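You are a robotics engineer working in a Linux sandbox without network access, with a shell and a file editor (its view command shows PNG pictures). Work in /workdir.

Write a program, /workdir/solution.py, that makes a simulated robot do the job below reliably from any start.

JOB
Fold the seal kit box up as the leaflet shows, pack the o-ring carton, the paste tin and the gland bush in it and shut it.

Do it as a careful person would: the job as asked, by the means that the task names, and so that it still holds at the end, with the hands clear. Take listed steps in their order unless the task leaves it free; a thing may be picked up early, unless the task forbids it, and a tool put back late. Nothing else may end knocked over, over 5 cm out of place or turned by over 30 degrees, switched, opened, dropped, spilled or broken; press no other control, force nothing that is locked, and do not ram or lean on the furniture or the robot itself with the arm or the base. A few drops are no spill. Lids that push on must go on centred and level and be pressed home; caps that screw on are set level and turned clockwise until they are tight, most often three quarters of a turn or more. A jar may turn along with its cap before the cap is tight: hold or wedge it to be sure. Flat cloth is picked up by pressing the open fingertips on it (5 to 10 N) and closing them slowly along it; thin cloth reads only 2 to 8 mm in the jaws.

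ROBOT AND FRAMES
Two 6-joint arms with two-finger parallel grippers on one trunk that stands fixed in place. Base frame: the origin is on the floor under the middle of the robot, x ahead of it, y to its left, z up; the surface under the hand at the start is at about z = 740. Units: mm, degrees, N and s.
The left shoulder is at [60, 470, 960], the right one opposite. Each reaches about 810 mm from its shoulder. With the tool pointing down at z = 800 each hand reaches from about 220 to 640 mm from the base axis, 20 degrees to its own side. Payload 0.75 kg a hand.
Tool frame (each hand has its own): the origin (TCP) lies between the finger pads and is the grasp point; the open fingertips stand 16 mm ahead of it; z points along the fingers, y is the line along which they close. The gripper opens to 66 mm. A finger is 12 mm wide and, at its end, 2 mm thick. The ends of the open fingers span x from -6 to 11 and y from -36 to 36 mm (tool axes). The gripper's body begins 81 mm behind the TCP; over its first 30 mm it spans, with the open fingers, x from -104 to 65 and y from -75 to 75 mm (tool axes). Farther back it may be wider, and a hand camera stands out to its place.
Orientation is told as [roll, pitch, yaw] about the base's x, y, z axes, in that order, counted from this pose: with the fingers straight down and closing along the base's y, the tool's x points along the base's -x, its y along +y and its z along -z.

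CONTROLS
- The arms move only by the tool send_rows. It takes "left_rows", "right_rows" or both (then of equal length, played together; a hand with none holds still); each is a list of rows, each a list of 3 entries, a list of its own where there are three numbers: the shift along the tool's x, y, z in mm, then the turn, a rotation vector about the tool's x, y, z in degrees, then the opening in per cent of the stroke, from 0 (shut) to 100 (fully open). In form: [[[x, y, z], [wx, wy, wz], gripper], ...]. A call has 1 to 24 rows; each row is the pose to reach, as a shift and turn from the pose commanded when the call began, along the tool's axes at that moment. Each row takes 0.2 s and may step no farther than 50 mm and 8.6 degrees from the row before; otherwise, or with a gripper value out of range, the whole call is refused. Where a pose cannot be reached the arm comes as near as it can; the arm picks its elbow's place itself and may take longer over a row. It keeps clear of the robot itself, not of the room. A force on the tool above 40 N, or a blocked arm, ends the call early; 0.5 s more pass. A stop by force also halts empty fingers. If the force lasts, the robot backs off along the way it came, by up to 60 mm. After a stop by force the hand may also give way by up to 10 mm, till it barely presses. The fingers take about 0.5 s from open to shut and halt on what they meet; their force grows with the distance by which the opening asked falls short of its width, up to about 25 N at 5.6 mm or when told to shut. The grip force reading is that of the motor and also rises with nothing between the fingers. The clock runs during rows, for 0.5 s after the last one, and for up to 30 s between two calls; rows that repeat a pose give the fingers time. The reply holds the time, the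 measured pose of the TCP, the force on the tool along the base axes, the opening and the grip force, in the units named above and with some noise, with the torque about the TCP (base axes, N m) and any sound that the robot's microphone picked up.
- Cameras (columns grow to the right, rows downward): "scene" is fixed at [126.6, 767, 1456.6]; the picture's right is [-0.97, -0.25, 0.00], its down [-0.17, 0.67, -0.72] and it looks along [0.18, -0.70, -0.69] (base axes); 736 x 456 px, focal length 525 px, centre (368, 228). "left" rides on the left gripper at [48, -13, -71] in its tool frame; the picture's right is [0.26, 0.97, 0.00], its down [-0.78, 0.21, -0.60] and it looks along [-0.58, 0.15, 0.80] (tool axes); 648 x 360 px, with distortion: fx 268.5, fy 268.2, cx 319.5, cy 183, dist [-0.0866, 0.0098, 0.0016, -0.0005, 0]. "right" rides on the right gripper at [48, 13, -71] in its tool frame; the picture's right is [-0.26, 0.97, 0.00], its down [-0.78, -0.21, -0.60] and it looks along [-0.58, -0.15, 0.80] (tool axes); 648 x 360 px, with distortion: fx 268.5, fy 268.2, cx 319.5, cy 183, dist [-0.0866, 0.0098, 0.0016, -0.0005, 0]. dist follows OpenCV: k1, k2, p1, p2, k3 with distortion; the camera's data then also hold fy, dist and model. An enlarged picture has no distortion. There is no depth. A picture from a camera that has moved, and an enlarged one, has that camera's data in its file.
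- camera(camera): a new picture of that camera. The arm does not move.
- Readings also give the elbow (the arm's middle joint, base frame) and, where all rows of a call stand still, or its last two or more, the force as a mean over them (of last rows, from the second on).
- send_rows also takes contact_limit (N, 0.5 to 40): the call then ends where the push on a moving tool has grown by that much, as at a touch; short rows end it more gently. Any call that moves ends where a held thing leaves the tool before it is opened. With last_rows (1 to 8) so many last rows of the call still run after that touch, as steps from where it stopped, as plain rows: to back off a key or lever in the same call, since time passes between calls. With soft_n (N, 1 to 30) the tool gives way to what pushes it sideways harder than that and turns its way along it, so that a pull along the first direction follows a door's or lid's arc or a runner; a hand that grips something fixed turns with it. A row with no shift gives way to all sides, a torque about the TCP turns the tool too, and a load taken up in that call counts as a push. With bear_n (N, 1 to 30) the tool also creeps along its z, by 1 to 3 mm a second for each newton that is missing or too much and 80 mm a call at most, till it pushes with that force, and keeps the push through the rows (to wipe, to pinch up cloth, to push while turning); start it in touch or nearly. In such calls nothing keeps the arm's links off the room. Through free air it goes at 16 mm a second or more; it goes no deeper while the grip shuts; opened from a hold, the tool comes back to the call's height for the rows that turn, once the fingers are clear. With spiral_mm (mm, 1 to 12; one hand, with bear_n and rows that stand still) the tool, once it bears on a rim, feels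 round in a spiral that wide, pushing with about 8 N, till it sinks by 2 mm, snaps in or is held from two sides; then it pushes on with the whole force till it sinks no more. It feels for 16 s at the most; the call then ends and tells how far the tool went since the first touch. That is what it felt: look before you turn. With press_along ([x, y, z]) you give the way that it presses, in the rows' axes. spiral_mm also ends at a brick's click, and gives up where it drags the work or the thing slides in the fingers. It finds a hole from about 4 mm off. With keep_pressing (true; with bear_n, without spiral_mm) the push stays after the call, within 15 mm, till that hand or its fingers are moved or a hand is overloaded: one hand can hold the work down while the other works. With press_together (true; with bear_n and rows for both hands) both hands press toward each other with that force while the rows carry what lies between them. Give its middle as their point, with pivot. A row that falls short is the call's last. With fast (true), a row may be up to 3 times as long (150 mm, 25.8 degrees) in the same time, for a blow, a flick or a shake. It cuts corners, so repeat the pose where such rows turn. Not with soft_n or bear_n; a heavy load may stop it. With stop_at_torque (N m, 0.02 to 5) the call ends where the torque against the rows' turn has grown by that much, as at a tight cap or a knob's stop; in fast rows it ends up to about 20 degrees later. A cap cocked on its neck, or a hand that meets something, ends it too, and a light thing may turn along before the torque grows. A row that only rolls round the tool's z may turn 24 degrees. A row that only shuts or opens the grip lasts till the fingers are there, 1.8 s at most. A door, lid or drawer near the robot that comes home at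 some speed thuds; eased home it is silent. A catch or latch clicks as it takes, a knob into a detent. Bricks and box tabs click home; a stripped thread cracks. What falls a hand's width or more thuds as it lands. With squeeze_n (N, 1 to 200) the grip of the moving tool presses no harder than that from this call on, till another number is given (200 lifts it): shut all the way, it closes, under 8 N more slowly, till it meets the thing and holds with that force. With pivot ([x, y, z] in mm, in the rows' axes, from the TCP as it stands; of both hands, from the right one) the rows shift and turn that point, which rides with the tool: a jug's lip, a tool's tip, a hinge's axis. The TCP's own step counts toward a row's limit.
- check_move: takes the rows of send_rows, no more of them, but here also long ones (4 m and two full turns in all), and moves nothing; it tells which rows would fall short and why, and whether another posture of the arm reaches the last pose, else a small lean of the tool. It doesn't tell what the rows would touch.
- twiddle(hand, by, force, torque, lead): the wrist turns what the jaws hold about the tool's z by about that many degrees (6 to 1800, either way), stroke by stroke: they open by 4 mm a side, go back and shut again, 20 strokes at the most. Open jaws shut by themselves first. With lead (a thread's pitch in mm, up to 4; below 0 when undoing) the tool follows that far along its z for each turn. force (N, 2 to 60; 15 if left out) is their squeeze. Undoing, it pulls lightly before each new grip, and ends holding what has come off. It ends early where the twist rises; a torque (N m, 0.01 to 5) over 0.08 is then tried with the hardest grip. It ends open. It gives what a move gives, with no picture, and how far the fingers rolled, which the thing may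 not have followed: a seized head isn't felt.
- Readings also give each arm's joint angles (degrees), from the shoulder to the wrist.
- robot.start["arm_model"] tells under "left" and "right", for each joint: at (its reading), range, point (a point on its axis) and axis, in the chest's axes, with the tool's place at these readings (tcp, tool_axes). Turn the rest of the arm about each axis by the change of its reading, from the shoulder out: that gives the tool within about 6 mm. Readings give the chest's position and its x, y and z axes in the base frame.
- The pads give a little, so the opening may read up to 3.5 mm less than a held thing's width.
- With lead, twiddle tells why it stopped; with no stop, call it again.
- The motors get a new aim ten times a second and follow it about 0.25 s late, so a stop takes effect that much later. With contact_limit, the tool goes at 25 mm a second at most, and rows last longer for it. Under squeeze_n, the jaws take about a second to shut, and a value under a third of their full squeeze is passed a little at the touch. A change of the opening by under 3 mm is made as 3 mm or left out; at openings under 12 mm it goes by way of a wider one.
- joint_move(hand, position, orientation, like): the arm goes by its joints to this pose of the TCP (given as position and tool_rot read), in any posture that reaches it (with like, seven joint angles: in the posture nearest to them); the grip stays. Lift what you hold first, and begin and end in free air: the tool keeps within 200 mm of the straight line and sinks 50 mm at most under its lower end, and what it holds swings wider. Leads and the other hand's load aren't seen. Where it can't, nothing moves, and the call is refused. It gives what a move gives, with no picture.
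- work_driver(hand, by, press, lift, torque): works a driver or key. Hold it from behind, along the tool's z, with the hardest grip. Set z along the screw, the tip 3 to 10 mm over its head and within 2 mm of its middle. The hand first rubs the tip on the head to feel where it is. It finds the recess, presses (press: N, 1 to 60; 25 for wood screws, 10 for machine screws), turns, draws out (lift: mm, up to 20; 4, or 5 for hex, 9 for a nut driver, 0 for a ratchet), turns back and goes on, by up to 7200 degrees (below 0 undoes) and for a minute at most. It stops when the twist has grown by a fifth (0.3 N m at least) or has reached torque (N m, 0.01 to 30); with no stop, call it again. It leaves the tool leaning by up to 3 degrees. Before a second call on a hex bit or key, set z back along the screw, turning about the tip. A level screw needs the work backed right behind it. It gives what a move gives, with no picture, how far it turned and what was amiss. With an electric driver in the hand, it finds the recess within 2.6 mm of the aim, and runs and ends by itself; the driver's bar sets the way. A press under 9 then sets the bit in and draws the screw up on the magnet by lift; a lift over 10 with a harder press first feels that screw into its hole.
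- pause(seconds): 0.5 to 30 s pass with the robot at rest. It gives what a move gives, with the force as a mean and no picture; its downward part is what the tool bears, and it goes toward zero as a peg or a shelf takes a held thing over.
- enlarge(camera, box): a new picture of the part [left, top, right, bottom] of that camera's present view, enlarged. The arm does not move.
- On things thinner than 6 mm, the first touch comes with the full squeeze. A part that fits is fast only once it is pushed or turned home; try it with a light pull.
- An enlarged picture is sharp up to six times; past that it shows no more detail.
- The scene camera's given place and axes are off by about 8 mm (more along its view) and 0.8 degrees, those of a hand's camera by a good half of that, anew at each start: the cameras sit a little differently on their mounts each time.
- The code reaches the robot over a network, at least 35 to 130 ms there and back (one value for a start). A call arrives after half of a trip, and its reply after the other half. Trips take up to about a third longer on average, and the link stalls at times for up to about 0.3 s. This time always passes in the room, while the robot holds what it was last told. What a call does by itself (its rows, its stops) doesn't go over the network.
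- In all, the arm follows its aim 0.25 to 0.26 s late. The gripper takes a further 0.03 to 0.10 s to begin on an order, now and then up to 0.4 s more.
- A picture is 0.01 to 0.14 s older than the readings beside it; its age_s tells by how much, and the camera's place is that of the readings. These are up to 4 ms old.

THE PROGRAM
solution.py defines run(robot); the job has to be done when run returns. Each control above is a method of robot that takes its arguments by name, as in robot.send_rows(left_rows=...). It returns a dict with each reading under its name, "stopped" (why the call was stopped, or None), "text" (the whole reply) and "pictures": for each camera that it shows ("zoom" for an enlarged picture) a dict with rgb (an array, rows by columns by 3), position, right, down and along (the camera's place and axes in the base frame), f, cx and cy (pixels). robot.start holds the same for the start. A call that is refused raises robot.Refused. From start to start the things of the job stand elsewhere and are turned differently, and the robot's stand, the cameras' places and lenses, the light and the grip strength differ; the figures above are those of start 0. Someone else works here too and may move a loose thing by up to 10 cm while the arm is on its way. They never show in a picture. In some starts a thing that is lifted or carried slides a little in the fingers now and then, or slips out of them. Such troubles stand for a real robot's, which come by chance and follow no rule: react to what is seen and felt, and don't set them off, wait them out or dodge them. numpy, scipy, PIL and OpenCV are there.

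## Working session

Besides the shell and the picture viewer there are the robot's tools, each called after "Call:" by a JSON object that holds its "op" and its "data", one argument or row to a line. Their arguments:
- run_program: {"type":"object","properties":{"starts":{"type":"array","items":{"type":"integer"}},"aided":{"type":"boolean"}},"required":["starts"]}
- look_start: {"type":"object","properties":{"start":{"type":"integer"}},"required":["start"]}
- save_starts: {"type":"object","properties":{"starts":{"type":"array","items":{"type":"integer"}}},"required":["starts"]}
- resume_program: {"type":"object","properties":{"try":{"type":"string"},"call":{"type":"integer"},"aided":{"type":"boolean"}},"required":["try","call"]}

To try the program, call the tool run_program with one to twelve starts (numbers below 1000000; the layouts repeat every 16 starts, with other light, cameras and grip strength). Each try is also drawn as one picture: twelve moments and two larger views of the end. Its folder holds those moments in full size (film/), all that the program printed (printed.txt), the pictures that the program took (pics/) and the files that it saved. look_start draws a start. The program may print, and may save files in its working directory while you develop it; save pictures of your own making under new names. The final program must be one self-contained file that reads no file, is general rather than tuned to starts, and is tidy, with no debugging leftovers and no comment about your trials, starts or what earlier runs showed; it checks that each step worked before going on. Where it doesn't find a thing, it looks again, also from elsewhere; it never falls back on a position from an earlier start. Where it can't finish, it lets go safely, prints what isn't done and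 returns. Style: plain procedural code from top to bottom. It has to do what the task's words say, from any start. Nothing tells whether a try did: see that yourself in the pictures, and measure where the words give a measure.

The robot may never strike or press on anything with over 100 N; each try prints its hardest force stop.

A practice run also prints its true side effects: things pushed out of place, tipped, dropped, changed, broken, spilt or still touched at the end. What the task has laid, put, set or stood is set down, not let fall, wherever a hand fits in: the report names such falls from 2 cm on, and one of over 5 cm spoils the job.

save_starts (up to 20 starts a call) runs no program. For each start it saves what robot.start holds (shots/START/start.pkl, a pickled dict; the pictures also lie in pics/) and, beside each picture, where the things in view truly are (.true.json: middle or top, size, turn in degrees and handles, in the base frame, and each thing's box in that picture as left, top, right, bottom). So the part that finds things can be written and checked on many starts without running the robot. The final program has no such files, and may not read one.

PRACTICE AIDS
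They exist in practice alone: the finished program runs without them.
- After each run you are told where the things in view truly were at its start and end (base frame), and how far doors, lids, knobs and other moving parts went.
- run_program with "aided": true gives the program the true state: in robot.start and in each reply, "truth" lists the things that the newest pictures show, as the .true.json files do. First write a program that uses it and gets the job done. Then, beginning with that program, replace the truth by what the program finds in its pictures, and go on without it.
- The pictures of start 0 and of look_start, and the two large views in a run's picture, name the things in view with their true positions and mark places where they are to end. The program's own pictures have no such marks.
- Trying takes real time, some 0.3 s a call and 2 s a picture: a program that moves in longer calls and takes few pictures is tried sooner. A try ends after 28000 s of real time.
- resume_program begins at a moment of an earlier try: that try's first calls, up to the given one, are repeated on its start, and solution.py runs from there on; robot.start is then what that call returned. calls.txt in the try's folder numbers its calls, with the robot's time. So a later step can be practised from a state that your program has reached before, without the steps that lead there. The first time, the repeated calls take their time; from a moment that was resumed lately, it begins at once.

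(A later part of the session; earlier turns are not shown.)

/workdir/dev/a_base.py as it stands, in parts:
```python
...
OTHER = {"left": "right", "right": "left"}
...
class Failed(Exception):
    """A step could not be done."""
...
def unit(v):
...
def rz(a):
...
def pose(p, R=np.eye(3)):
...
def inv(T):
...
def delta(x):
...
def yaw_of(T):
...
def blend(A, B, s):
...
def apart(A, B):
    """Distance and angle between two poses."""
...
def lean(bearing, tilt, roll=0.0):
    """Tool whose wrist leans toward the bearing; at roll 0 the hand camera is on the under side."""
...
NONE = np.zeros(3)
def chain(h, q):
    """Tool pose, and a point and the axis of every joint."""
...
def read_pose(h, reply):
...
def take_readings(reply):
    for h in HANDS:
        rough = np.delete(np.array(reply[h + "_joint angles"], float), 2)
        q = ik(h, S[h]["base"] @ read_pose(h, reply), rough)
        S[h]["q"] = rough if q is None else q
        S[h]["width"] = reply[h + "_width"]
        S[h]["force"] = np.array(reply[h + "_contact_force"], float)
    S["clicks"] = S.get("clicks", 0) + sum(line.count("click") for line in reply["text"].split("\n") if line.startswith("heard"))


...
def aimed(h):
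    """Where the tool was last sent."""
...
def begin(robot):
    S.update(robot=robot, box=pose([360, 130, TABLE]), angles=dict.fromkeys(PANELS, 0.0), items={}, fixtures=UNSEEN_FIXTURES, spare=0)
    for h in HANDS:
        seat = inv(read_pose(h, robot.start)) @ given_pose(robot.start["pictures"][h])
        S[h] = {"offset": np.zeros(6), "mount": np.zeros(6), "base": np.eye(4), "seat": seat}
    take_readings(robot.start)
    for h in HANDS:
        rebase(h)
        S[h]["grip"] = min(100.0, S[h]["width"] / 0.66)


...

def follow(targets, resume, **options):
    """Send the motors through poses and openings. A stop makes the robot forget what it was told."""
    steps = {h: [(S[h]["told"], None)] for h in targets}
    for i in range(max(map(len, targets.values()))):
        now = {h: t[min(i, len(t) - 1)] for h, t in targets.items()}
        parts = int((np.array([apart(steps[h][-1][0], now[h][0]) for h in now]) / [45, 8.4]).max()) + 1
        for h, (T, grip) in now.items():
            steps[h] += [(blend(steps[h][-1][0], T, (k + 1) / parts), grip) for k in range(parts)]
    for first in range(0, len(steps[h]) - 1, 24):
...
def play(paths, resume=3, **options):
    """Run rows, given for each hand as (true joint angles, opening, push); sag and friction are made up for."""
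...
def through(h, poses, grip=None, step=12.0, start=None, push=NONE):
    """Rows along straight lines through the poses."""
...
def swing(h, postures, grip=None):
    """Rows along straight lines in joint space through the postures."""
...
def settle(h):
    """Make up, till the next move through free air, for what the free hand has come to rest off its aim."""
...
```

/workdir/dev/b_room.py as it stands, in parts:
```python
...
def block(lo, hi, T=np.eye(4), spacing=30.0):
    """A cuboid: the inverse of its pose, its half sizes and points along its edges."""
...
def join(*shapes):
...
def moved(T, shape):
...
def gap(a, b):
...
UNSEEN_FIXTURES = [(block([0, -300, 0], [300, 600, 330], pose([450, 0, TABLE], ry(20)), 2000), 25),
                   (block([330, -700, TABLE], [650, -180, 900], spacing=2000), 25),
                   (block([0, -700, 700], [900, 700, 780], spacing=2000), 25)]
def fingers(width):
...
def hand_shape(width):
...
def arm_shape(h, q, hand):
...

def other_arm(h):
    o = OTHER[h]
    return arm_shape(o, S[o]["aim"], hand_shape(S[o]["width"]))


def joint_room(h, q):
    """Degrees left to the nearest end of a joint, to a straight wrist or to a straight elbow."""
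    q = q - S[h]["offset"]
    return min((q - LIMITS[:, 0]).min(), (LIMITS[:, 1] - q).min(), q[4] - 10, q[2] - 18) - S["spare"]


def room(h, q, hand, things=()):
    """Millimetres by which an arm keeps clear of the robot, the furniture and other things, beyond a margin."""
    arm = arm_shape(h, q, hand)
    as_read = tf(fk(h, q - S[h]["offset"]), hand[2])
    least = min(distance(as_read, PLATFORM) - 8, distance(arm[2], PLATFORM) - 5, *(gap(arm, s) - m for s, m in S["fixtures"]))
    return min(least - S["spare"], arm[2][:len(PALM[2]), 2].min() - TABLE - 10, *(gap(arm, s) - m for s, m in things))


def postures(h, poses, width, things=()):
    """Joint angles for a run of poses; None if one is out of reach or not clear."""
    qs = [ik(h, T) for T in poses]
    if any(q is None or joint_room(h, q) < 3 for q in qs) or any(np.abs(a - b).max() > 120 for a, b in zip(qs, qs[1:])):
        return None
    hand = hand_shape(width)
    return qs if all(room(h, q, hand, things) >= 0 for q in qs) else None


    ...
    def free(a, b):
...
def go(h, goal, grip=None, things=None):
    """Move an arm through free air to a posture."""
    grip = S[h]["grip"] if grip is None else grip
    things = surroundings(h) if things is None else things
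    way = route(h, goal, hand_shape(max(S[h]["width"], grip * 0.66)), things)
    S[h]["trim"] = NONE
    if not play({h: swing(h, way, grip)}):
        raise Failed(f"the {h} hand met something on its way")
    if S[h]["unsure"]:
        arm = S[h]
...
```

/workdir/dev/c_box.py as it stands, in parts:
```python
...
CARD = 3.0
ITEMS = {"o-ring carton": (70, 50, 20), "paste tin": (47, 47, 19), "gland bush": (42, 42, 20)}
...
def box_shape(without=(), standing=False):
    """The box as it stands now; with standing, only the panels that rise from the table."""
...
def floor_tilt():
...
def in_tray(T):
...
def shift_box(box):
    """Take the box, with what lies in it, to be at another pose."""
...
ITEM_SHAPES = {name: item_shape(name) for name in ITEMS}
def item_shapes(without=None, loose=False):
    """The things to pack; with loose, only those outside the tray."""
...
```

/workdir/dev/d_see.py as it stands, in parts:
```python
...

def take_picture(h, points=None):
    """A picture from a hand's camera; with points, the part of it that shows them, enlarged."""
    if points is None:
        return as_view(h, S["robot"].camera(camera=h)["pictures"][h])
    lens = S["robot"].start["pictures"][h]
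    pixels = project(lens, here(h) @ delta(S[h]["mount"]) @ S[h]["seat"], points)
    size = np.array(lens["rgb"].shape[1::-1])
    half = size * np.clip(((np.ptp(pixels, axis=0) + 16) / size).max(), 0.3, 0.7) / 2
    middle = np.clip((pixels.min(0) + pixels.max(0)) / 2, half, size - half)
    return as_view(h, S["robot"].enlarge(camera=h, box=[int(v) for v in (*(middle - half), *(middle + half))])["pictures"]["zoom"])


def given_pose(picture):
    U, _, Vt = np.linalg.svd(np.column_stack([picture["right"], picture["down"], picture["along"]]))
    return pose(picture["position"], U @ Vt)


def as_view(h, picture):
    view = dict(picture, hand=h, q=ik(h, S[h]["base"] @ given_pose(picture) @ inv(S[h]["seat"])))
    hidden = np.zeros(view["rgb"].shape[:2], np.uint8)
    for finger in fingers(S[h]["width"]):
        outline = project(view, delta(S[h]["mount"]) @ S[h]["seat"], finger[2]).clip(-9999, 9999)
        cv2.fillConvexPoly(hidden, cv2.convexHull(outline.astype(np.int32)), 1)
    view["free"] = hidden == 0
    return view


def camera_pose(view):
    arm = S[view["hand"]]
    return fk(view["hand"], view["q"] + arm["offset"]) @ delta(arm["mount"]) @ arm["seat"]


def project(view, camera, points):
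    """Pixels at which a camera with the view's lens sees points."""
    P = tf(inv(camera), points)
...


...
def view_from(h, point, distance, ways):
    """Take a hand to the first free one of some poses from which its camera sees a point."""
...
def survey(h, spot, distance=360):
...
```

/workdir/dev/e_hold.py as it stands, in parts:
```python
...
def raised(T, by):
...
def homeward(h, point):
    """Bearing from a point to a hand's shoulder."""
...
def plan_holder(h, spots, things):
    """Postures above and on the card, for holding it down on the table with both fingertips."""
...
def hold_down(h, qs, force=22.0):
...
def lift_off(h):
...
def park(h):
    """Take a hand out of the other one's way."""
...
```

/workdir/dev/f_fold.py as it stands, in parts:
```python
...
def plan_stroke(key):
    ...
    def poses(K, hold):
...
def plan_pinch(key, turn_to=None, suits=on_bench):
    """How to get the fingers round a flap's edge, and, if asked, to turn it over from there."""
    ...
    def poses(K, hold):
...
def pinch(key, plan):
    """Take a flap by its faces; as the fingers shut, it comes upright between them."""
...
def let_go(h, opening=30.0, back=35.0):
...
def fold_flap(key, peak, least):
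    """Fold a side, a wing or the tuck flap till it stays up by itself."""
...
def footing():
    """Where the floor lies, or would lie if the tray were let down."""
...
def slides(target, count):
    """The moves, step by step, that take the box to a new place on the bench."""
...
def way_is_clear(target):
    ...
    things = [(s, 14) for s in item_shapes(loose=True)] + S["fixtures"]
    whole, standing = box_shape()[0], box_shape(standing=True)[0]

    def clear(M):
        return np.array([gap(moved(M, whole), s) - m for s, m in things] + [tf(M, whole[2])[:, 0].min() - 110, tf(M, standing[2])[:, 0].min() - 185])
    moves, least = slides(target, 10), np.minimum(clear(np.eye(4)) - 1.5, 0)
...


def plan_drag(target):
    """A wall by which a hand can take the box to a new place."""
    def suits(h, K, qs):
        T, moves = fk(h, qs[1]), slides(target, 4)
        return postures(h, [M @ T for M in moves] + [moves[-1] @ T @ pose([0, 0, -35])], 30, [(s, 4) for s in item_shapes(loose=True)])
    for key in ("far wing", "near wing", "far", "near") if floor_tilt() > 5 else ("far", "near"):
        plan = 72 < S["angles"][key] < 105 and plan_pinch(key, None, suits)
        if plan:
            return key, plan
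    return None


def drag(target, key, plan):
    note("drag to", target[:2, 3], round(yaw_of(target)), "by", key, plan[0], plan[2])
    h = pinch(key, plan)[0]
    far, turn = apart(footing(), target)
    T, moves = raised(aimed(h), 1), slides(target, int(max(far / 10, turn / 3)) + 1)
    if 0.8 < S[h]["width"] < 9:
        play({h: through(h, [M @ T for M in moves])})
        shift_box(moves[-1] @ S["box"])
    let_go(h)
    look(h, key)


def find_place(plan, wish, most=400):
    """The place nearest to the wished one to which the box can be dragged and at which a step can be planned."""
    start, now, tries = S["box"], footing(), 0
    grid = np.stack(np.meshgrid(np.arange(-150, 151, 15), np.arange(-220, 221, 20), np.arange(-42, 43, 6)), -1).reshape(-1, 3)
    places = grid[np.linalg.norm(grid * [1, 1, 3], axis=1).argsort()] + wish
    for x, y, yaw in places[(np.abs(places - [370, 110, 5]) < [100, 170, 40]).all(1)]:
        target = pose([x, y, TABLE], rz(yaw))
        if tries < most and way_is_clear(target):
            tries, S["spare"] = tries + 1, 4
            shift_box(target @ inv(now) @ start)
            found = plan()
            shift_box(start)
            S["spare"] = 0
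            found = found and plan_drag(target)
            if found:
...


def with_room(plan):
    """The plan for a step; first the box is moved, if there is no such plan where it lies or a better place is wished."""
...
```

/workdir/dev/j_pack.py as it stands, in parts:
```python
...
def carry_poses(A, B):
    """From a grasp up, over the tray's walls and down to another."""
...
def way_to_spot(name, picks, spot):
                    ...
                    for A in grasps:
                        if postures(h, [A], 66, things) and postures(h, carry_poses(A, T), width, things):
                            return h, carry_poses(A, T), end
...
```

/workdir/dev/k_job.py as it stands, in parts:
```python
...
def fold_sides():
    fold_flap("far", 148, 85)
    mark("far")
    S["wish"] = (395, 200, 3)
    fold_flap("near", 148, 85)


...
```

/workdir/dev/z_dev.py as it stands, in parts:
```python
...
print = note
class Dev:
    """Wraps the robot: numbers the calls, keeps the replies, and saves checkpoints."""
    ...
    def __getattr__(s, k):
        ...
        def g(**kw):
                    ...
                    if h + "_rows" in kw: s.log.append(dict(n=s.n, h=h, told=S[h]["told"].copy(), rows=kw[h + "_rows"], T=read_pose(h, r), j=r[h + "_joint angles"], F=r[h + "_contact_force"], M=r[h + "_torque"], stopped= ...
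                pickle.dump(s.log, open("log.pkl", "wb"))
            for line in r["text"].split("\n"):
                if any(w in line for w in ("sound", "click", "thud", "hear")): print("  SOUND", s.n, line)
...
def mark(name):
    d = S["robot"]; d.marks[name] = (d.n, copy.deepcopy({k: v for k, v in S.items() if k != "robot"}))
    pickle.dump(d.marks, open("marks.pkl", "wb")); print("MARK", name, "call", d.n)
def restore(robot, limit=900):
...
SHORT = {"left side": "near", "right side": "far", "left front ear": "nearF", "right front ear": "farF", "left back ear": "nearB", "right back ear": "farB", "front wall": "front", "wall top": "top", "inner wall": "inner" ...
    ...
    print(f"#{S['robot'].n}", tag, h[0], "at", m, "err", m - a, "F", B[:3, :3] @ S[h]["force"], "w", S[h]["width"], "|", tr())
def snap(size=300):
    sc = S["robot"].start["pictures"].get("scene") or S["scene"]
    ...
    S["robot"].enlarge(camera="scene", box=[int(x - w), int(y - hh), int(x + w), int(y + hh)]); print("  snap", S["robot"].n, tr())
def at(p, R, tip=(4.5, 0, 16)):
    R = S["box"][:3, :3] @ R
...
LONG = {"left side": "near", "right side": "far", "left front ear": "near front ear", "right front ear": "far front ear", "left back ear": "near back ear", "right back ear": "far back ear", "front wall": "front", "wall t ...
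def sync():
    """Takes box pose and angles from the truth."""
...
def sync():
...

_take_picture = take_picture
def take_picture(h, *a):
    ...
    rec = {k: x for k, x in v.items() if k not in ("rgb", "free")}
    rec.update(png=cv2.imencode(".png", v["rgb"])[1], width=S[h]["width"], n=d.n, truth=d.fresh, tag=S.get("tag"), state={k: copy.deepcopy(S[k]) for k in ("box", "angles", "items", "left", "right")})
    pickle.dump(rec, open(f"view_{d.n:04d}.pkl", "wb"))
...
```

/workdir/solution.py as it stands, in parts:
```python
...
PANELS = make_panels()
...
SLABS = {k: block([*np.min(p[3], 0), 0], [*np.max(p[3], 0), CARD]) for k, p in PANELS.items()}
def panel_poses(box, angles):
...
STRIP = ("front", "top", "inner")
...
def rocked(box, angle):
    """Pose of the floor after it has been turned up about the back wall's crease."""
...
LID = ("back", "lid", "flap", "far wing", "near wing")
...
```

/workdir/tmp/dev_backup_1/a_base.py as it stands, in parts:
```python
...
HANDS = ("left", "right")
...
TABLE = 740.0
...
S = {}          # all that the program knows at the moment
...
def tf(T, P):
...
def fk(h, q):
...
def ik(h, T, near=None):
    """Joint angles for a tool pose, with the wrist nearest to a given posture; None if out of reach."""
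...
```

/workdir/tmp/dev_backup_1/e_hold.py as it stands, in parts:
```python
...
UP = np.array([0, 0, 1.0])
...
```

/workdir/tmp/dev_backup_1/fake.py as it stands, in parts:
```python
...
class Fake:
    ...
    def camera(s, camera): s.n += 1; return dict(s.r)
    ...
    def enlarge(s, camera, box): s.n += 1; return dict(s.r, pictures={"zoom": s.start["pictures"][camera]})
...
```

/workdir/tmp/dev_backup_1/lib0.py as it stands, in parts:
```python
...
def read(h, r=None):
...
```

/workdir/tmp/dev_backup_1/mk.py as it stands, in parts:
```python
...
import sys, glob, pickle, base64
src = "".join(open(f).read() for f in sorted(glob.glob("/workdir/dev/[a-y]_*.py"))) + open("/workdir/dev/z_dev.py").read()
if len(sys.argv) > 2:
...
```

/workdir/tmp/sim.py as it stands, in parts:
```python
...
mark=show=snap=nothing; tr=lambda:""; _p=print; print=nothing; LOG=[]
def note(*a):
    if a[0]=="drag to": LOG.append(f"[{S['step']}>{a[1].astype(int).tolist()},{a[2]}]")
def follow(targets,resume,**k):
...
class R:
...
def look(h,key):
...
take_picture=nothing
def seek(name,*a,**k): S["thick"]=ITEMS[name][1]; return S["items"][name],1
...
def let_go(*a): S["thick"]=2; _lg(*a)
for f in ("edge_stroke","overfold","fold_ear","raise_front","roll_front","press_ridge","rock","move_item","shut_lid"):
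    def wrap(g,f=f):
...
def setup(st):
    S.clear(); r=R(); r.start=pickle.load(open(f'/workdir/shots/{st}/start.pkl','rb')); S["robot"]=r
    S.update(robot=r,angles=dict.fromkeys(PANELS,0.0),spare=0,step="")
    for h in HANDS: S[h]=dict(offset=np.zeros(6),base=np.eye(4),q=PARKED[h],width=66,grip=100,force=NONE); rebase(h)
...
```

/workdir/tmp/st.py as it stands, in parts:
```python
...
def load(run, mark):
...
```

```bash
cd /workdir; python3 - <<'E'
p='dev/b_room.py'; s=open(p).read()
s=s.replace(''', q[4] - 10, q[2] - 18) - S["spare"]''',''', q[4] - 10, q[2] - 18)''')
s=s.replace("def room(h, q, hand, things=()):","def room(h, q, hand, things=(), spare=0):").replace('min(least - S["spare"], arm','min(least - spare, arm')
s=s.replace('''def postures(h, poses, width, things=()):
    """Joint angles for a run of poses; None if one is out of reach or not clear."""
    qs = [ik(h, T) for T in poses]
    if any(q is None or joint_room(h, q) < 3 for q in qs)''','''def postures(h, poses, width, things=(), spare=None):
    """Joint angles for a run of poses; None if one is out of reach or not clear."""
    qs, spare = [ik(h, T) for T in poses], S["spare"] if spare is None else spare
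    if any(q is None or joint_room(h, q) < 3 + spare for q in qs)''').replace("all(room(h, q, hand, things) >= 0 for q in qs) else None","all(room(h, q, hand, things, spare) >= 0 for q in qs) else None")
open(p,'w').write(s)
p='dev/j_pack.py'; s=open(p).read()
s=s.replace("postures(h, [A], 66, things) and postures(h, carry_poses(A, T), width, things)","postures(h, [A], 66, things, 0) and postures(h, carry_poses(A, T), width, things, 0)")
open(p,'w').write(s)
p='dev/f_fold.py'; s=open(p).read()
s=s.replace('''    whole, standing = box_shape()[0], box_shape(standing=True)[0]
''','''    whole = box_shape()[0]
    standing = whole[2][whole[2][:, 2] > TABLE + 12]
''').replace("tf(M, standing[2])[:, 0].min() - 185]","tf(M, standing)[:, 0].min(initial=999) - 185]")
a=s.index("def plan_drag"); b=s.index("def find_place")
s=s[:a]+'''def plan_drag(target):
    """A wall by which a hand can take the box to a new place; if none stands yet, a spot to press on."""
    def goes_along(h, q, width):
        T, moves = fk(h, q), slides(target, 4)
        return postures(h, [M @ T for M in moves] + [moves[-1] @ T @ pose([0, 0, -35])], width, [(s, 4) for s in item_shapes(loose=True)])

    walls = [k for k in (("far wing", "near wing") if floor_tilt() > 5 else ()) + ("far", "near") if 72 < S["angles"][k] < 105]
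    for key in walls:
        plan = plan_pinch(key, None, lambda h, K, qs: goes_along(h, qs[1], 30))
        if plan:
            return key, plan
    for h in () if walls else HANDS:
        qs = plan_holder(h, [(0, 60), (-40, 60), (0, 20)], [])
        if qs and goes_along(h, qs[1], 40):
            return "floor", (h, qs)
    return None


def drag(target, key, plan):
    note("drag to", target[:2, 3], round(yaw_of(target)), "by", key, plan[0])
    h, (far, turn) = plan[0], apart(footing(), target)
    moves = slides(target, int(max(far / 10, turn / 3)) + 1)
    if key == "floor":
        hold_down(*plan, 8)
        play({h: through(h, [M @ aimed(h) for M in moves], push=-8 * UP)})
        shift_box(moves[-1] @ S["box"])
        lift_off(h)
    else:
        pinch(key, plan)
        if 0.8 < S[h]["width"] < 9:
            play({h: through(h, [M @ raised(aimed(h), 1) for M in moves])})
            shift_box(moves[-1] @ S["box"])
        let_go(h)
    look(h, key)


'''+s[b:]
open(p,'w').write(s)
p='dev/k_job.py'; s=open(p).read()
s=s.replace('''    fold_flap("far", 148, 85)
    mark("far")
    S["wish"] = (395, 200, 3)
    fold_flap("near", 148, 85)
''','''    first, second = ("far", "near") if plan_stroke("far") or not plan_stroke("near") else ("near", "far")
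    fold_flap(first, 148, 85)
    mark("first")
    S["wish"] = {"near": (395, 200, 3), "far": (370, 210, 5)}[second]
    fold_flap(second, 148, 85)
    mark("sides")
''')
open(p,'w').write(s)
p='tmp/sim.py'; s=open(p).read()
s=s.replace('''LOG.append(f"[{S['step']}>{a[1].astype(int).tolist()},{a[2]}]")''','''LOG.append(f"[{S['step']}>{a[1].astype(int).tolist()},{a[2]}{' FLAT' if a[4]=='floor' else ''}]")''')
open(p,'w').write(s)
E
(timeout 400 python3 tmp/sim.py 2 9 10 8 0 1 12 13 > tmp/o1.txt 2>&1 &) ; timeout 400 python3 tmp/sim.py 7 11 3 4 5 6 14 15 > tmp/o2.txt 2>&1; sleep 20; cat tmp/o1.txt tmp/o2.txt
```

```text
2 ok 11s [edge_s:n>[395, 200],3] [fold_e:fbe>[370, 210],5] [roll_f>[345, 80],14] [rock>[390, 70],3]
7 ok 16s [edge_s:n>[395, 240],3] [fold_e:fbe>[370, 230],5] [raise_>[355, 230],5] [roll_f>[330, 140],20] [rock>[390, 110],-9] [move_i:oc>[335, 125],8]
11 ok 9s [edge_s:n>[395, 200],3] [fold_e:fbe>[370, 210],5] [roll_f>[345, 60],14] [rock>[390, 70],3]
3 ok 16s [edge_s:n>[395, 200],3] [fold_e:fbe>[370, 210],5] [roll_f>[360, 60],20] [rock>[390, 70],3]
4 ok 13s [edge_s:n>[380, 200],3] [overfo:n>[395, 200],9] [fold_e:fbe>[370, 210],5] [roll_f>[360, 60],20] [rock>[375, 70],3] [overfo:fw>[374, 69],9] [edge_s:nw>[389, 70],3]
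5 ok 8s [edge_s:n>[395, 200],3] [fold_e:fbe>[370, 210],5] [roll_f>[360, 60],20] [rock>[390, 70],3]
6 ok 17s [edge_s:n>[380, 200],3] [overfo:n>[395, 200],-3] [fold_e:fbe>[370, 210],5] [fold_e:nfe>[355, 210],-1] [roll_f>[360, 60],20] [rock>[375, 70],3] [edge_s:nw>[390, 70],3]
14 ok 14s [edge_s:n>[380, 220],3] [overfo:n>[395, 219],-3] [fold_e:fbe>[370, 210],5] [roll_f>[345, 100],26] [rock>[375, 90],3] [edge_s:nw>[390, 89],3] [move_i:oc>[350, 85],8]
15 ok 9s [edge_s:n>[395, 200],3] [fold_e:fbe>[370, 210],5] [roll_f>[360, 80],26] [rock>[405, 70],3]
```

```bash
cd /workdir; sleep 100; cat tmp/o1.txt
```

```text
2 ok 11s [edge_s:n>[395, 200],3] [fold_e:fbe>[370, 210],5] [roll_f>[345, 80],14] [rock>[390, 70],3]
9 FAIL move_i:gb there is no place on the bench where the hands can do the next step at [405.  90.] 3 133s [edge_s:f>[385, 210],11] [fold_e:fbe>[370, 210],5] [roll_f>[390, 80],26] [rock>[405, 90],3]
10 ok 10s [edge_s:n>[395, 200],3] [fold_e:fbe>[370, 210],5] [roll_f>[360, 60],20] [rock>[390, 70],3]
8 ok 17s [edge_s:n>[380, 200],9] [roll_f>[360, 60],20] [rock>[375, 70],3] [edge_s:fw>[360, 69],3] [overfo:fw>[344, 69],3] [edge_s:nw>[359, 70],-3] [overfo:nw>[374, 70],-3]
0 ok 11s [edge_s:n>[395, 200],3] [fold_e:fbe>[370, 210],5] [roll_f>[360, 60],20] [rock>[390, 70],3]
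1 ok 11s [edge_s:n>[395, 220],3] [fold_e:fbe>[370, 210],5] [roll_f>[345, 80],26] [rock>[390, 110],3] [move_i:oc>[335, 85],8]
12 ok 11s [edge_s:n>[395, 200],3] [fold_e:fbe>[370, 210],5] [roll_f>[360, 60],20] [rock>[390, 70],3]
13 ok 11s [edge_s:n>[395, 200],3] [fold_e:fbe>[370, 210],5] [roll_f>[360, 60],20] [rock>[390, 70],3]
```

```bash
cd /workdir; cat > dev/j_pack.py <<'E'


# ---------------------------------------------------------------- packing

SQUEEZE = {"o-ring carton": 7, "paste tin": 12, "gland bush": 12}
TRAY_SPOTS = sorted(product(range(-48, 49, 12), range(-40, 45, 12)), key=lambda s: -s[0] - 1.5 * s[1])
HANDY_SPOTS = sorted(product(range(260, 480, 30), range(-260, -140, 25)), key=lambda s: np.hypot(s[0] - 330, s[1] + 200))
SLACK = 9           # how much wider than a thing the fingers open in the tray


def item_grasp(T, R):
    """Tool pose with the fingertips on both sides of a thing, just over what it stands on."""
    return pose(T[:3, 3] + UP * (10 + 5 * abs(R[2, 0])) - R @ [4.5, 0, 10], R)


def carry_poses(A, B):
    """From a grasp up, over the tray's walls and down to another."""
    high = [pose(T[:3, 3] - T[:3, 2] * (TABLE + 85 - T[2, 3]) / -T[2, 2], T[:3, :3]) for T in (A, B)]
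    return [A, *(blend(*high, s) for s in np.linspace(0, 1, 7)), B]


def ways_to_pick(name):
    """For each hand, tilt and roll with which a thing can be set down: the grasps, at that tilt or a little more, that take it."""
    start, things, ways = S["items"][name], [(s, 4) for s in item_shapes(name)], {}
    for h, tilt, roll in product(HANDS[::-1], (0, 12, 24, 36), (0, 180)):
        bearings = homeward(h, start[:3, 3]) + np.array(sorted(range(-90, 91, 10), key=abs))
        grasps = [item_grasp(start, lean(b, tilt, roll)) for b in (yaw_of(start) + np.array([0, 180]) if name == "o-ring carton" else bearings)]
        ways[h, tilt, roll] = [T for T in grasps if postures(h, [T, T @ pose([0, 0, -40])], 66, things, 0)][::3]
    return {(h, tilt, roll): grasps + ways.get((h, tilt + 12, roll), []) for (h, tilt, roll), grasps in ways.items()}


def way_to(name, picks, point):
    """The hand, its poses and the thing's pose at the end, for taking a thing to a point in the tray or on the bench."""
    width, others, to_box = ITEMS[name][1] + SLACK, item_shapes(name), inv(S["box"])
    things, tips, inside = [(s, 3) for s in box_shape(standing=True) + others], join(*fingers(width))[2], in_tray(pose(point))
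    for turn, h in product((0, 15, -15, 30, -30, 45, -45, 60, -60), HANDS[::-1]):
        bearing = yaw_of(S["box"]) + 15 * round((homeward(h, point) - yaw_of(S["box"])) / 15) + turn
        end = pose(point, rz(bearing))
        body = moved(end, ITEM_SHAPES[name])
        if inside and (np.abs(tf(to_box, body[2])[:, :2] - [0, 2]) > [72, 62]).any() or any(gap(body, s) < 6 for s in others):
            continue
        if not inside and any(gap(body, s) < 30 for s in others + box_shape() + [s for s, _ in S["fixtures"]]):
            continue
        for (hand, tilt, roll), grasps in picks.items():
            if hand == h and grasps:
                T = item_grasp(end, lean(bearing, tilt, roll))
                low = np.array([p for p in tf(to_box @ T, tips) if p[2] < 56])
                if (not inside or (np.abs(low[:, :2]) < [80, 71]).all()) and postures(h, [T], width, things):
                    for A in grasps:
                        if postures(h, [A], 66, things, 0) and postures(h, carry_poses(A, T), width, things, 0):
                            return h, carry_poses(A, T), end
    return None


def plan_packing(names):
    """A way of packing the first of some things, as far into the tray as can be, that leaves room for the others."""
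    name, start = names[0], S["items"][names[0]]
    if start.tobytes() not in S["picks"]:
        S["picks"][start.tobytes()] = ways_to_pick(name)
    ways = (way_to(name, S["picks"][start.tobytes()], tf(S["box"], [*spot, CARD])) for spot in TRAY_SPOTS)
    for way in islice(filter(None, ways), 6):
        S["items"][name] = way[2]
        rest = len(names) == 1 or plan_packing(names[1:])
        S["items"][name] = start
        if rest:
            return way
    return None


def find_item(name):
    """Look for a thing where it was last seen, then all over the bench; tell whether it was found."""
    last, views = S["items"].pop(name, pose([420, -130, TABLE])), []
    spots = [last[:2, 3], last[:2, 3], (300, -140), (450, -150), (590, -150), (450, 20), S["box"][:2, 3], (300, 20)]
    for i, spot in enumerate(spots):
        views += survey("left" if i == 1 or spot[1] > 0 and i else "right", spot, 280 if i < 2 else 340)
        barred = [S["fixtures"][1][0]] + item_shapes()
        area = np.r_[last[:2, 3] - 25, last[:2, 3] + 25] if i == 0 else (190, -380, 740, 330)
        T, score = seek(name, views, area, barred=barred) if views else (None, 0)
        note("item", name, i, T if T is None else T[:2, 3], score)
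        if score > (0.5 if i < 3 else 0.35):
            S["items"][name] = raised(T, CARD * in_tray(T))
            return True
    return False


def is_packed(name):
    """Whether a thing lies on the tray's floor, clear of where the wings and the tuck flap go."""
    body = moved(inv(S["box"]) @ S["items"][name], ITEM_SHAPES[name])
    return (np.abs(body[2][:, :2] - [0, 4]) < [75, 69]).all()


def move_item(name, h, poses, end):
    """Take a thing and set it down elsewhere."""
    width, start = ITEMS[name][1], S["items"][name]
    park(OTHER[h])
    go(h, ik(h, poses[0] @ pose([0, 0, -60])), 100)
    T, score = seek(name, [take_picture(h)], np.r_[start[:2, 3] - 20, start[:2, 3] + 20], start[2, 3])
    note("over", name, T[:2, 3] - start[:2, 3], score)
    if score < 0.3 or apart(T, start)[0] > 5:
        return
    play({h: through(h, [poses[0] @ pose([0, 0, -28])], step=8)})
    settle(h)
    play({h: through(h, poses[:1], step=6)})
    play({h: [(S[h]["aim"], 0, NONE)] * 8}, resume=0, squeeze_n=SQUEEZE[name])
    note("grasp", name, S[h]["width"])
    held = abs(S[h]["width"] - width + 1) < 5
    for leg in (poses[1:2], poses[2:-1], [poses[-1] @ pose([0, 0, -26])], poses[-1:]):
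        if held and leg[0] is poses[-1]:
            settle(h)
        held = held and play({h: through(h, leg, step=6 if len(leg) == 1 else 14)}, resume=0) and S[h]["width"] > width - 8
    note("carried", held, S[h]["width"])
    if held:
        S["items"][name] = end
    let_go(h, width + SLACK - 1, 70)
    look(h, "floor")


def put_aside():
    """Move the loose thing that is most in the box's way to where it is easy to take; tell whether there was one."""
    unhandy = [k for k, T in S["items"].items() if not in_tray(T) and (T[1, 3] > -130 or T[0, 3] > 500)]
    for name in sorted(unhandy, key=lambda k: -S["items"][k][1, 3]):
        picks = find_item(name) and ways_to_pick(name)
        way = picks and next(filter(None, (way_to(name, picks, np.r_[spot, TABLE]) for spot in HANDY_SPOTS)), None)
        if way:
            note("aside", name, way[2][:2, 3])
            move_item(name, *way)
            return True
    return False


def pack(name):
    for _ in range(6):
        if not find_item(name):
            raise Failed(f"the {name} was not found")
        if is_packed(name):
            return
        names = [name] + [k for k in ITEMS if k != name and k in S["items"] and not is_packed(k)]
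        move_item(name, *with_room(lambda: plan_packing(names), (350, 55, 8), 15))
    raise Failed(f"the {name} could not be packed")
E
python3 - <<'E'
p='/workdir/dev/f_fold.py'; s=open(p).read()
a=s.index("def with_room")
s=s[:a]+'''def with_room(plan, near=None, tries=250):
    """The plan for a step; first the box is moved, if there is no such plan where it lies or a better place is wished."""
    wish = S.pop("wish", None)
    for _ in range(8):
        found, now = plan(), footing()
        if found and wish is None:
            return found
        place = find_place(plan, wish or near or [*now[:2, 3], yaw_of(now)], tries)
        if found and (not place or (np.array(apart(now, place[0])) < [25, 6]).all()):
            return found
        if place:
            drag(*place)
        elif not put_aside():
            break
        wish = None
    raise Failed("there is no place on the bench where the hands can do the next step")
'''
s=s.replace("def find_place(plan, wish, most=400):","def find_place(plan, wish, most):")
open(p,'w').write(s)
p='/workdir/dev/a_base.py'; s=open(p).read()
s=s.replace("items={}, fixtures=UNSEEN_FIXTURES, spare=0)","items={}, picks={},\n             fixtures=UNSEEN_FIXTURES, spare=0)")
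open(p,'w').write(s)
p='/workdir/tmp/sim.py'; s=open(p).read()
s=s.replace('spare=0,step=""','spare=0,step="",picks={}').replace("def follow(",'''    if a[0]=="aside": LOG.append(f"[aside {a[1]} {a[2].astype(int).tolist()}]")
def follow(''').replace('"move_item"','"pack"')
open(p,'w').write(s)
E
(timeout 400 python3 tmp/sim.py 9 2 1 12 > tmp/o1.txt 2>&1 &) ; timeout 400 python3 tmp/sim.py 7 11 3 5 14 8 > tmp/o2.txt 2>&1; sleep 10; cat tmp/o1.txt tmp/o2.txt
```

```text
9 ok 50s [edge_s:f>[385, 210],11] [fold_e:fbe>[370, 210],5] [roll_f>[390, 80],26] [rock>[405, 90],3] [aside paste tin [320, -160]] [pack:oc>[350, 55],8]
2 ok 9s [edge_s:n>[395, 200],3] [fold_e:fbe>[370, 210],5] [roll_f>[345, 80],14] [rock>[390, 70],3]
1 ok 10s [edge_s:n>[395, 220],3] [fold_e:fbe>[370, 210],5] [roll_f>[345, 80],26] [rock>[390, 110],3] [pack:oc>[350, 95],8]
12 ok 9s [edge_s:n>[395, 200],3] [fold_e:fbe>[370, 210],5] [roll_f>[360, 60],20] [rock>[390, 70],3]
7 ok 36s [edge_s:n>[395, 240],3] [fold_e:fbe>[370, 230],5] [raise_>[355, 230],5] [roll_f>[330, 140],20] [rock>[390, 110],-9] [aside o-ring carton [260, -210]] [pack:oc>[350, 55],8]
11 ok 8s [edge_s:n>[395, 200],3] [fold_e:fbe>[370, 210],5] [roll_f>[345, 60],14] [rock>[390, 70],3]
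3 ok 12s [edge_s:n>[395, 200],3] [fold_e:fbe>[370, 210],5] [roll_f>[360, 60],20] [rock>[390, 70],3]
5 ok 8s [edge_s:n>[395, 200],3] [fold_e:fbe>[370, 210],5] [roll_f>[360, 60],20] [rock>[390, 70],3]
14 ok 13s [edge_s:n>[380, 220],3] [overfo:n>[395, 219],-3] [fold_e:fbe>[370, 210],5] [roll_f>[345, 100],26] [rock>[375, 90],3] [edge_s:nw>[390, 89],3] [pack:oc>[350, 75],8]
8 ok 12s [edge_s:n>[380, 200],9] [roll_f>[360, 60],20] [rock>[375, 70],3] [edge_s:fw>[360, 69],3] [overfo:fw>[344, 69],3] [edge_s:nw>[359, 70],-3] [overfo:nw>[374, 70],-3]
```

```bash
cd /workdir; python3 - <<'E'
p='/workdir/dev/d_see.py'; s=open(p).read()
a=s.index("def take_picture"); b=s.index("def project")
s=s[:a]+'''def take_picture(camera, points=None):
    """A picture from a camera; with points, the part of it that shows them, enlarged."""
    if points is None:
        return as_view(camera, S["robot"].camera(camera=camera)["pictures"][camera])
    lens = S[camera]["lens"]
    pixels = project(lens, camera_pose({"camera": camera, "q": S[camera].get("q")}), points)
    size = np.array(lens["size"])
    half = size * np.clip(((np.ptp(pixels, axis=0) + 8) / size).max(), 0.17, 0.7) / 2
    middle = np.clip((pixels.min(0) + pixels.max(0)) / 2, half, size - half)
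    box = [int(v) for v in (*(middle - half), *(middle + half))]
    return as_view(camera, S["robot"].enlarge(camera=camera, box=box)["pictures"]["zoom"])


def given_pose(picture):
    U, _, Vt = np.linalg.svd(np.column_stack([picture["right"], picture["down"], picture["along"]]))
    return pose(picture["position"], U @ Vt)


def as_view(camera, picture):
    """A picture with the posture in which it was taken, and with the part of it that the robot itself leaves free."""
    view = dict(picture, camera=camera)
    view.setdefault("arms", {h: (S[h]["q"], S[h]["width"]) for h in HANDS})
    view["q"] = view["arms"][camera][0] if camera in HANDS else None
    hidden, eye = np.zeros(view["rgb"].shape[:2], np.uint8), camera_pose(view)
    for h, (q, width) in view["arms"].items():
        q = q + S[h]["offset"]
        shape = moved(fk(h, q), join(*fingers(width))) if h == camera else join(arm_shape(h, q, hand_shape(width)), upper_arm(h, q))
        for frame, half in zip(*shape[:2]):
            corners = tf(inv(frame), np.array(list(product((-1, 1), repeat=3))) * (half + 8 * (h != camera)))
            if tf(inv(eye), corners)[:, 2].max() > 10:
                cv2.fillConvexPoly(hidden, cv2.convexHull(project(view, eye, corners).clip(-9999, 9999).astype(np.int32)), 1)
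    view["free"] = hidden == 0
    return view


def camera_pose(view):
    name = view["camera"]
    carrier = fk(name, view["q"] + S[name]["offset"]) if name in HANDS else np.eye(4)
    return carrier @ delta(S[name]["mount"]) @ S[name]["seat"]


'''+s[b:]
s=s.replace('view["hand"]','view["camera"]')
open(p,'w').write(s)
p='/workdir/dev/b_room.py'; s=open(p).read()
s=s.replace('''def other_arm(h):''','''def upper_arm(h, q):
    _, points, axes = chain(h, q)
    along = unit(points[2] - points[1])
    return block([-50, -55, -55], [350, 55, 55], pose(points[1], np.column_stack([along, axes[2], np.cross(along, axes[2])])), 400)


def other_arm(h):''')
open(p,'w').write(s)
p='/workdir/dev/a_base.py'; s=open(p).read()
a=s.index("    for h in HANDS:\n        seat = "); b=s.index("    take_readings(robot.start)")
s=s[:a]+'''    for name, picture in robot.start["pictures"].items():
        carrier = read_pose(name, robot.start) if name in HANDS else np.eye(4)
        lens = {k: picture[k] for k in ("f", "fy", "cx", "cy", "dist") if k in picture}
        S[name] = {"offset": np.zeros(6), "mount": np.zeros(6), "base": np.eye(4), "seat": inv(carrier) @ given_pose(picture),
                   "lens": dict(lens, size=picture["rgb"].shape[1::-1])}
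'''+s[b:]
open(p,'w').write(s)
E
python3 - <<'E'
import pickle,glob,numpy as np
exec(open('/workdir/tmp/st.py').read())
for r in views("059_start12")[:30:3]:
    S.update(r["state"]); h=r["hand"]; print(h, (r["q"]-S[h]["q"]).round(3), r.get("age_s"))
st=pickle.load(open('/workdir/shots/12/start.pkl','rb')); print({k:v for k,v in st["pictures"]["scene"].items() if k!="rgb"})
for i in range(16): print(i, [round(x) for x in pickle.load(open(f'/workdir/shots/{i}/start.pkl','rb'))["pictures"]["scene"]["position"]], end="; ")
E
```

```text
left [-0.1  0.1 -0.2  0.   0.  -0.2] 0.034
left [ 0.   1.  -2.1  0.1  1.   0.1] 0.038
left [ 0.1  0.  -0.1 -0.   0.3  0.1] 0.038
right [ 0.1 -0.1  0.2  0.1  0.1 -0.1] 0.05
right [ 0.2 -0.1  0.3 -0.  -0.1  0.2] 0.034
right [-0.  -0.4  0.3  0.2 -0.1 -0.2] 0.049
left [ 0.3  0.2 -0.1  0.1  0.1  0.1] 0.041
left [-0.   0.1 -0.1  0.1 -0.1  0. ] 0.028
left [ 0.2 -0.1  0.4 -0.5 -0.2  0.6] 0.035
right [ 0.1 -0.4  0.7  0.2 -0.1  0.3] 0.045
{'position': array([ 143. , -637.8, 1865.5]), 'right': array([ 0.9, -0.3,  0. ]), 'down': array([-0.3, -0.8, -0.5]), 'along': array([ 0.2,  0.5, -0.8]), 'f': 626.4, 'cx': 368.0, 'cy': 228.0, 'age_s': 0.048}
0 [127, 767, 1457]; 1 [200, 859, 1490]; 2 [16, 786, 1414]; 3 [-28, 957, 1597]; 4 [-132, -423, 1500]; 5 [236, 889, 1343]; 6 [201, 1076, 1634]; 7 [192, 915, 1348]; 8 [-82, 480, 1627]; 9 [2, 806, 1422]; 10 [34, 156, 1719]; 11 [127, 806, 1416]; 12 [143, -638, 1866]; 13 [96, 1016, 1698]; 14 [338, 914, 1402]; 15 [-256, 1000, 2199]; 
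```

```bash
cd /workdir; python3 - <<'E'
p='/workdir/dev/d_see.py'; s=open(p).read()
a=s.index("def take_picture"); b=s.index("def project")
s=s[:a]+'''def take_picture(h, points=None):
    """A picture from a hand's camera; with points, the part of it that shows them, enlarged."""
    if points is None:
        return as_view(h, S["robot"].camera(camera=h)["pictures"][h])
    lens = S[h]["lens"]
    pixels = project(lens, camera_pose({"hand": h, "q": S[h]["q"]}), points)
    size = np.array(lens["size"])
    half = size * np.clip(((np.ptp(pixels, axis=0) + 16) / size).max(), 0.3, 0.7) / 2
    middle = np.clip((pixels.min(0) + pixels.max(0)) / 2, half, size - half)
    return as_view(h, S["robot"].enlarge(camera=h, box=[int(v) for v in (*(middle - half), *(middle + half))])["pictures"]["zoom"])


def given_pose(picture):
    U, _, Vt = np.linalg.svd(np.column_stack([picture["right"], picture["down"], picture["along"]]))
    return pose(picture["position"], U @ Vt)


def as_view(h, picture):
    """A picture with the posture in which it was taken, and with the part of it that the fingers leave free."""
    view = dict(picture, hand=h, q=ik(h, S[h]["base"] @ given_pose(picture) @ inv(S[h]["seat"])))
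    hidden = np.zeros(view["rgb"].shape[:2], np.uint8)
    for finger in fingers(S[h]["width"]):
        outline = project(view, delta(S[h]["mount"]) @ S[h]["seat"], finger[2]).clip(-9999, 9999)
        cv2.fillConvexPoly(hidden, cv2.convexHull(outline.astype(np.int32)), 1)
    view["free"] = hidden == 0
    return view


def camera_pose(view):
    arm = S[view["hand"]]
    return fk(view["hand"], view["q"] + arm["offset"]) @ delta(arm["mount"]) @ arm["seat"]


'''+s[b:]
s=s.replace('view["camera"]','view["hand"]')
open(p,'w').write(s)
p='/workdir/dev/b_room.py'; s=open(p).read()
a=s.index("def upper_arm"); b=s.index("def other_arm"); s=s[:a]+s[b:]
s=s.replace("    if not play({h: swing(h, way, grip)}):","    if not play({h: swing(h, way, grip) + [(goal, grip, NONE)] * 2}):")
open(p,'w').write(s)
p='/workdir/dev/a_base.py'; s=open(p).read()
a=s.index("    for name, picture in robot.start"); b=s.index("    take_readings(robot.start)")
s=s[:a]+'''    for h in HANDS:
        picture = robot.start["pictures"][h]
        lens = dict({k: picture[k] for k in ("f", "fy", "cx", "cy", "dist")}, size=picture["rgb"].shape[1::-1])
        S[h] = {"offset": np.zeros(6), "mount": np.zeros(6), "base": np.eye(4), "lens": lens,
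                "seat": inv(read_pose(h, robot.start)) @ given_pose(picture)}
'''+s[b:]
open(p,'w').write(s)
p='/workdir/dev/z_dev.py'; s=open(p).read()
a=s.index("def at(p, R"); b=s.index("LONG = ")
s=s[:a]+s[b:]
a=s.index("def sync():"); b=s.index("def sync():",a+10); s=s[:a]+s[b:]
a=s.index("def sync():"); b=s.index("_take_picture = ")
s=s[:a]+'''def true_state(t, angles):
    """Box pose and angles from a truth dict, in the calibrated frame."""
    angles = dict(angles, **{n: t[k]["now"] for k, n in LONG.items() if k in t})
    P = panel_poses(np.eye(4), angles); a, b = [], []
    for k, n in LONG.items():
        if k in t and "ear" not in n and "wing" not in n: a.append(tf(P[n], [*PANELS[n][1], 1.5])); b.append(t[k]["pivot"])
    if "seal kit box" in t: a.append([0, 0, 1.5]); b.append(t["seal kit box"]["centre"])
    if len(a) < 2: return None, angles
    a, b = np.array(a), np.array(b)
    tilt = t["seal kit box"]["tilt"] if "seal kit box" in t else floor_tilt()
    R = np.eye(4) if tilt < 4 else rocked(np.eye(4), tilt)
    a = tf(R, a)[:, :2]; b = b[:, :2]; A, B = a - a.mean(0), b - b.mean(0)
    yaw = np.degrees(np.arctan2((A[:, 0] * B[:, 1] - A[:, 1] * B[:, 0]).sum(), (A * B).sum()))
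    return S.get("M", np.eye(4)) @ pose([*(b.mean(0) - rz(yaw)[:2, :2] @ a.mean(0)), 740], rz(yaw)) @ R, angles
def tie():
    b = S["robot"].truth["seal kit box"]; S["M"] = S["box"] @ inv(pose([*b["centre"][:2], 740], rz(b["yaw"])))
def where(): return f"box {S['box'][:3, 3]} {yaw_of(S['box']):.1f} tilt {floor_tilt():.1f}"
def look(h, key=None):
    P = panel_poses(S["box"], S["angles"]); t = {}
    keys = {"floor", key} | ({"front", "top", "inner"} if key in STRIP else {"lid", "flap"} if key in LID else set())
    pts = np.vstack([tf(P[k], SLABS[k][2]) for k in keys]); mid = np.r_[(pts.min(0) + pts.max(0))[:2] / 2, TABLE + 20]
    pts = np.vstack([pts + d for d in ([25, 25, 50], [-25, -25, 0], [25, -25, 0], [-25, 25, 50])])
    S["looks"] = S.get("looks", 0) + 1; S["tag"] = (S["looks"], key)
    for o in (h, OTHER[h]):
        park(OTHER[o])
        for ways in {"left": ([(0, -10, 0), (0, 21, 180), (0, 0, 0), (0, 10, 0)], [(s, t, 0) for t in (20, 12, 30) for s in (0, -20, 20)]),
                     "right": ([(0, 15, 0), (0, 25, 0), (20, 30, 0), (0, 40, 0), (-20, 40, 0)],)}[o]:
            if view_from(o, mid, 330, ways): take_picture(o, pts); t.update(S["robot"].fresh)
            else: print("NO VIEW", o)
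    park(OTHER[h])
    if len(t) < 12: S["robot"].camera(camera="scene"); t.update(S["robot"].fresh)
    box, S["angles"] = true_state(t, S["angles"]); shift_box(box); S["tag"] = None
    pickle.dump(dict(box=box, angles=S["angles"], truth=t), open(f"look_{S['looks']:03d}.pkl", "wb"))
    print("look", S["looks"], key, "call", S["robot"].n, where(), " ".join(f"{SHORT[k]}={S['angles'][n]:.0f}" for k, n in LONG.items() if abs(S["angles"][n]) > 1.5))

'''+s[b:]
s=s.replace('''state={k: copy.deepcopy(S[k]) for k in ("box", "angles", "items", "left", "right")})''','''state={k: copy.deepcopy(S[k]) for k in ("box", "angles", "items", "left", "right", "M") if k in S})''')
s=s.replace('''def snap(size=300):''','''def snap(size=300): pass
def snap2(size=300):''')
s=s.replace('''                pickle.dump(s.log, open("log.pkl", "wb"))
''','')
s=s.replace('''    pickle.dump(d.marks, open("marks.pkl", "wb")); print("MARK", name, "call", d.n)''','''    pickle.dump(d.marks, open("marks.pkl", "wb")); pickle.dump(d.log, open("log.pkl", "wb")); print("MARK", name, "call", d.n, "t", d.last.get("t"))''')
s+='''def steps(first, last=99):
    import traceback
    try:
        for step in STEPS[first:last]:
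            step()
            if step is find_blank: tie()
            mark(step.__name__)
    except Exception: print("END", traceback.format_exc()[-900:]); mark("end")
'''
open(p,'w').write(s)
E
cat > dev/x38.py <<'E'
def run(robot):
    begin(Dev(robot, 0, 3000)); steps(0)
E
cat > dev/fake.py <<'E'
"""Offline stand-in for the robot: ideal arms, no contact; catches hangs and bad rows."""
import sys, pickle, numpy as np, json, os
from scipy.spatial.transform import Rotation as Rot
os.makedirs("/workdir/tmp/fk", exist_ok=True); os.chdir("/workdir/tmp/fk"); os.system("rm -f *")
ns = {}; exec(compile(open("/workdir/solution.py").read(), "solution.py", "exec"), ns)
st = int(sys.argv[1]); S = ns["S"]; pose, rz = ns["pose"], ns["rz"]
LEAF = json.load(open("/workdir/tmp/leaf.json"))
class Fake:
    class Refused(Exception): pass
    def __init__(s):
        s.start = pickle.load(open(f"/workdir/shots/{st}/start.pkl", "rb"))
        s.start["truth"] = [t for c in ("scene", "left", "right") for t in json.load(open(f"/workdir/shots/{st}/pics/000_{c}.true.json"))["things"]]
        s.r = dict(s.start); s.n = 0; s.T = None
    def send_rows(s, **kw):
        s.n += 1; r = dict(s.r)
        for h in ("left", "right"):
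            rows = kw.get(h + "_rows"); P = np.eye(4)
            assert len(rows or []) <= 24
            for p, w, g in rows or []:
                T = ns["pose"](p, ns["rv"](w)); d, a = ns["apart"](T, P); P = T
                assert d <= 50 and a <= 8.6 and 0 <= g <= 100, (d, a, g)
            q = S[h]["aim"] - S[h]["offset"]; P = ns["fk"](h, q)
            if (q < ns["LIMITS"][:, 0]).any() or (q > ns["LIMITS"][:, 1]).any(): print("UNREACHABLE", h, P[:3, 3], q)
            r[h + "_position"] = P[:3, 3].tolist(); r[h + "_width"] = max(S.get("thick", 2.0), S[h]["grip"] * .66)
            r[h + "_tool_rot"] = Rot.from_matrix(P[:3, :3] @ ns["R0"]).as_euler("xyz", degrees=True).tolist()
            r[h + "_joint angles"] = np.insert(q, 2, 0).tolist()
        r['stopped'] = None; s.r = r; return r
    def pic(s, h):
        T = ns["here"](h) @ S[h]["seat"]
        return dict(s.start["pictures"][h], position=T[:3, 3], right=T[:3, 0], down=T[:3, 1], along=T[:3, 2])
    def camera(s, camera): s.n += 1; return dict(s.r, pictures={camera: s.pic(camera)} if camera != "scene" else {})
    def pause(s, seconds): s.n += 1; return dict(s.r)
    def enlarge(s, camera, box):
        assert 0 <= box[0] < box[2] <= 648 and 0 <= box[1] < box[3] <= 360, box
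        s.n += 1; return dict(s.r, pictures={"zoom": s.pic(camera)})
def fake_state(t, a):
    key = S["tag"][1]; a = dict(a); box = S["box"]
    if key == "inner" and a["front"] < 10: a.update(inner=19, top=1)
    elif key == "front": a.update(front=55, top=9, inner=22)
    elif key == "inner": a.update({"front": 90, "top": 90, "inner": 89, "far": 90, "near": 90, "far front ear": 90, "near front ear": 90})
    elif key in ns["FLAPS"]: a[key] = 22 if a[key] < 16 else max(a[key], 87)
    elif key == "back" and ns["floor_tilt"]() > 5: box = ns["rocked"](ns["footing"](), 37); a["back"] = 37
    elif key == "lid": a.update(back=89, lid=92)
    elif "ear" in key: a[key] = 87
    return box, a
ns["true_state"] = fake_state
f = Fake(); th = {t["name"]: t for t in f.start["truth"]}; P = lambda t: pose([*t["centre"][:2], 740], rz(t["yaw"]))
def find_blank(): S["box"] = P(th["seal kit box"])
def find_things():
    S["items"] = {k: P(th[k]) for k in ns["ITEMS"]}; S["left end"] = ns["box_shape"]()[0][2][:, 1].max()
    S["fixtures"] = ns["fixture_shapes"](pose([*LEAF[str(st)][:2], 740], rz(LEAF[str(st)][2])), pose(np.array(th["jack ram"]["centre"]) * [1, 1, 0] + [80, -10, 769]))
ns["STEPS"] = (find_blank, find_things) + ns["STEPS"][2:]
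_fi, _lg = ns["find_item"], ns["let_go"]
def find_item(name): S["last"] = S["items"][name]; return _fi(name)
def seek(name, *a, **k): S["thick"] = ns["ITEMS"][name][1]; return ns["raised"](S["last"], 740 - S["last"][2, 3]), 1
def let_go(*a): S["thick"] = 2; _lg(*a)
ns.update(find_item=find_item, seek=seek, let_go=let_go)
ns["run"](f); print("calls", f.n); os.system("grep -E 'MARK|NO VIEW' notes.txt | tail -4; grep -A20 END notes.txt")
E
python3 dev/mk.py dev/x38.py && timeout 300 python3 dev/fake.py 12
```

```text
MARK half call 575 t 0.0
MARK guided call 581 t 0.0
MARK home call 588 t 0.0
MARK shut_box call 599 t 0.0
calls 599
```

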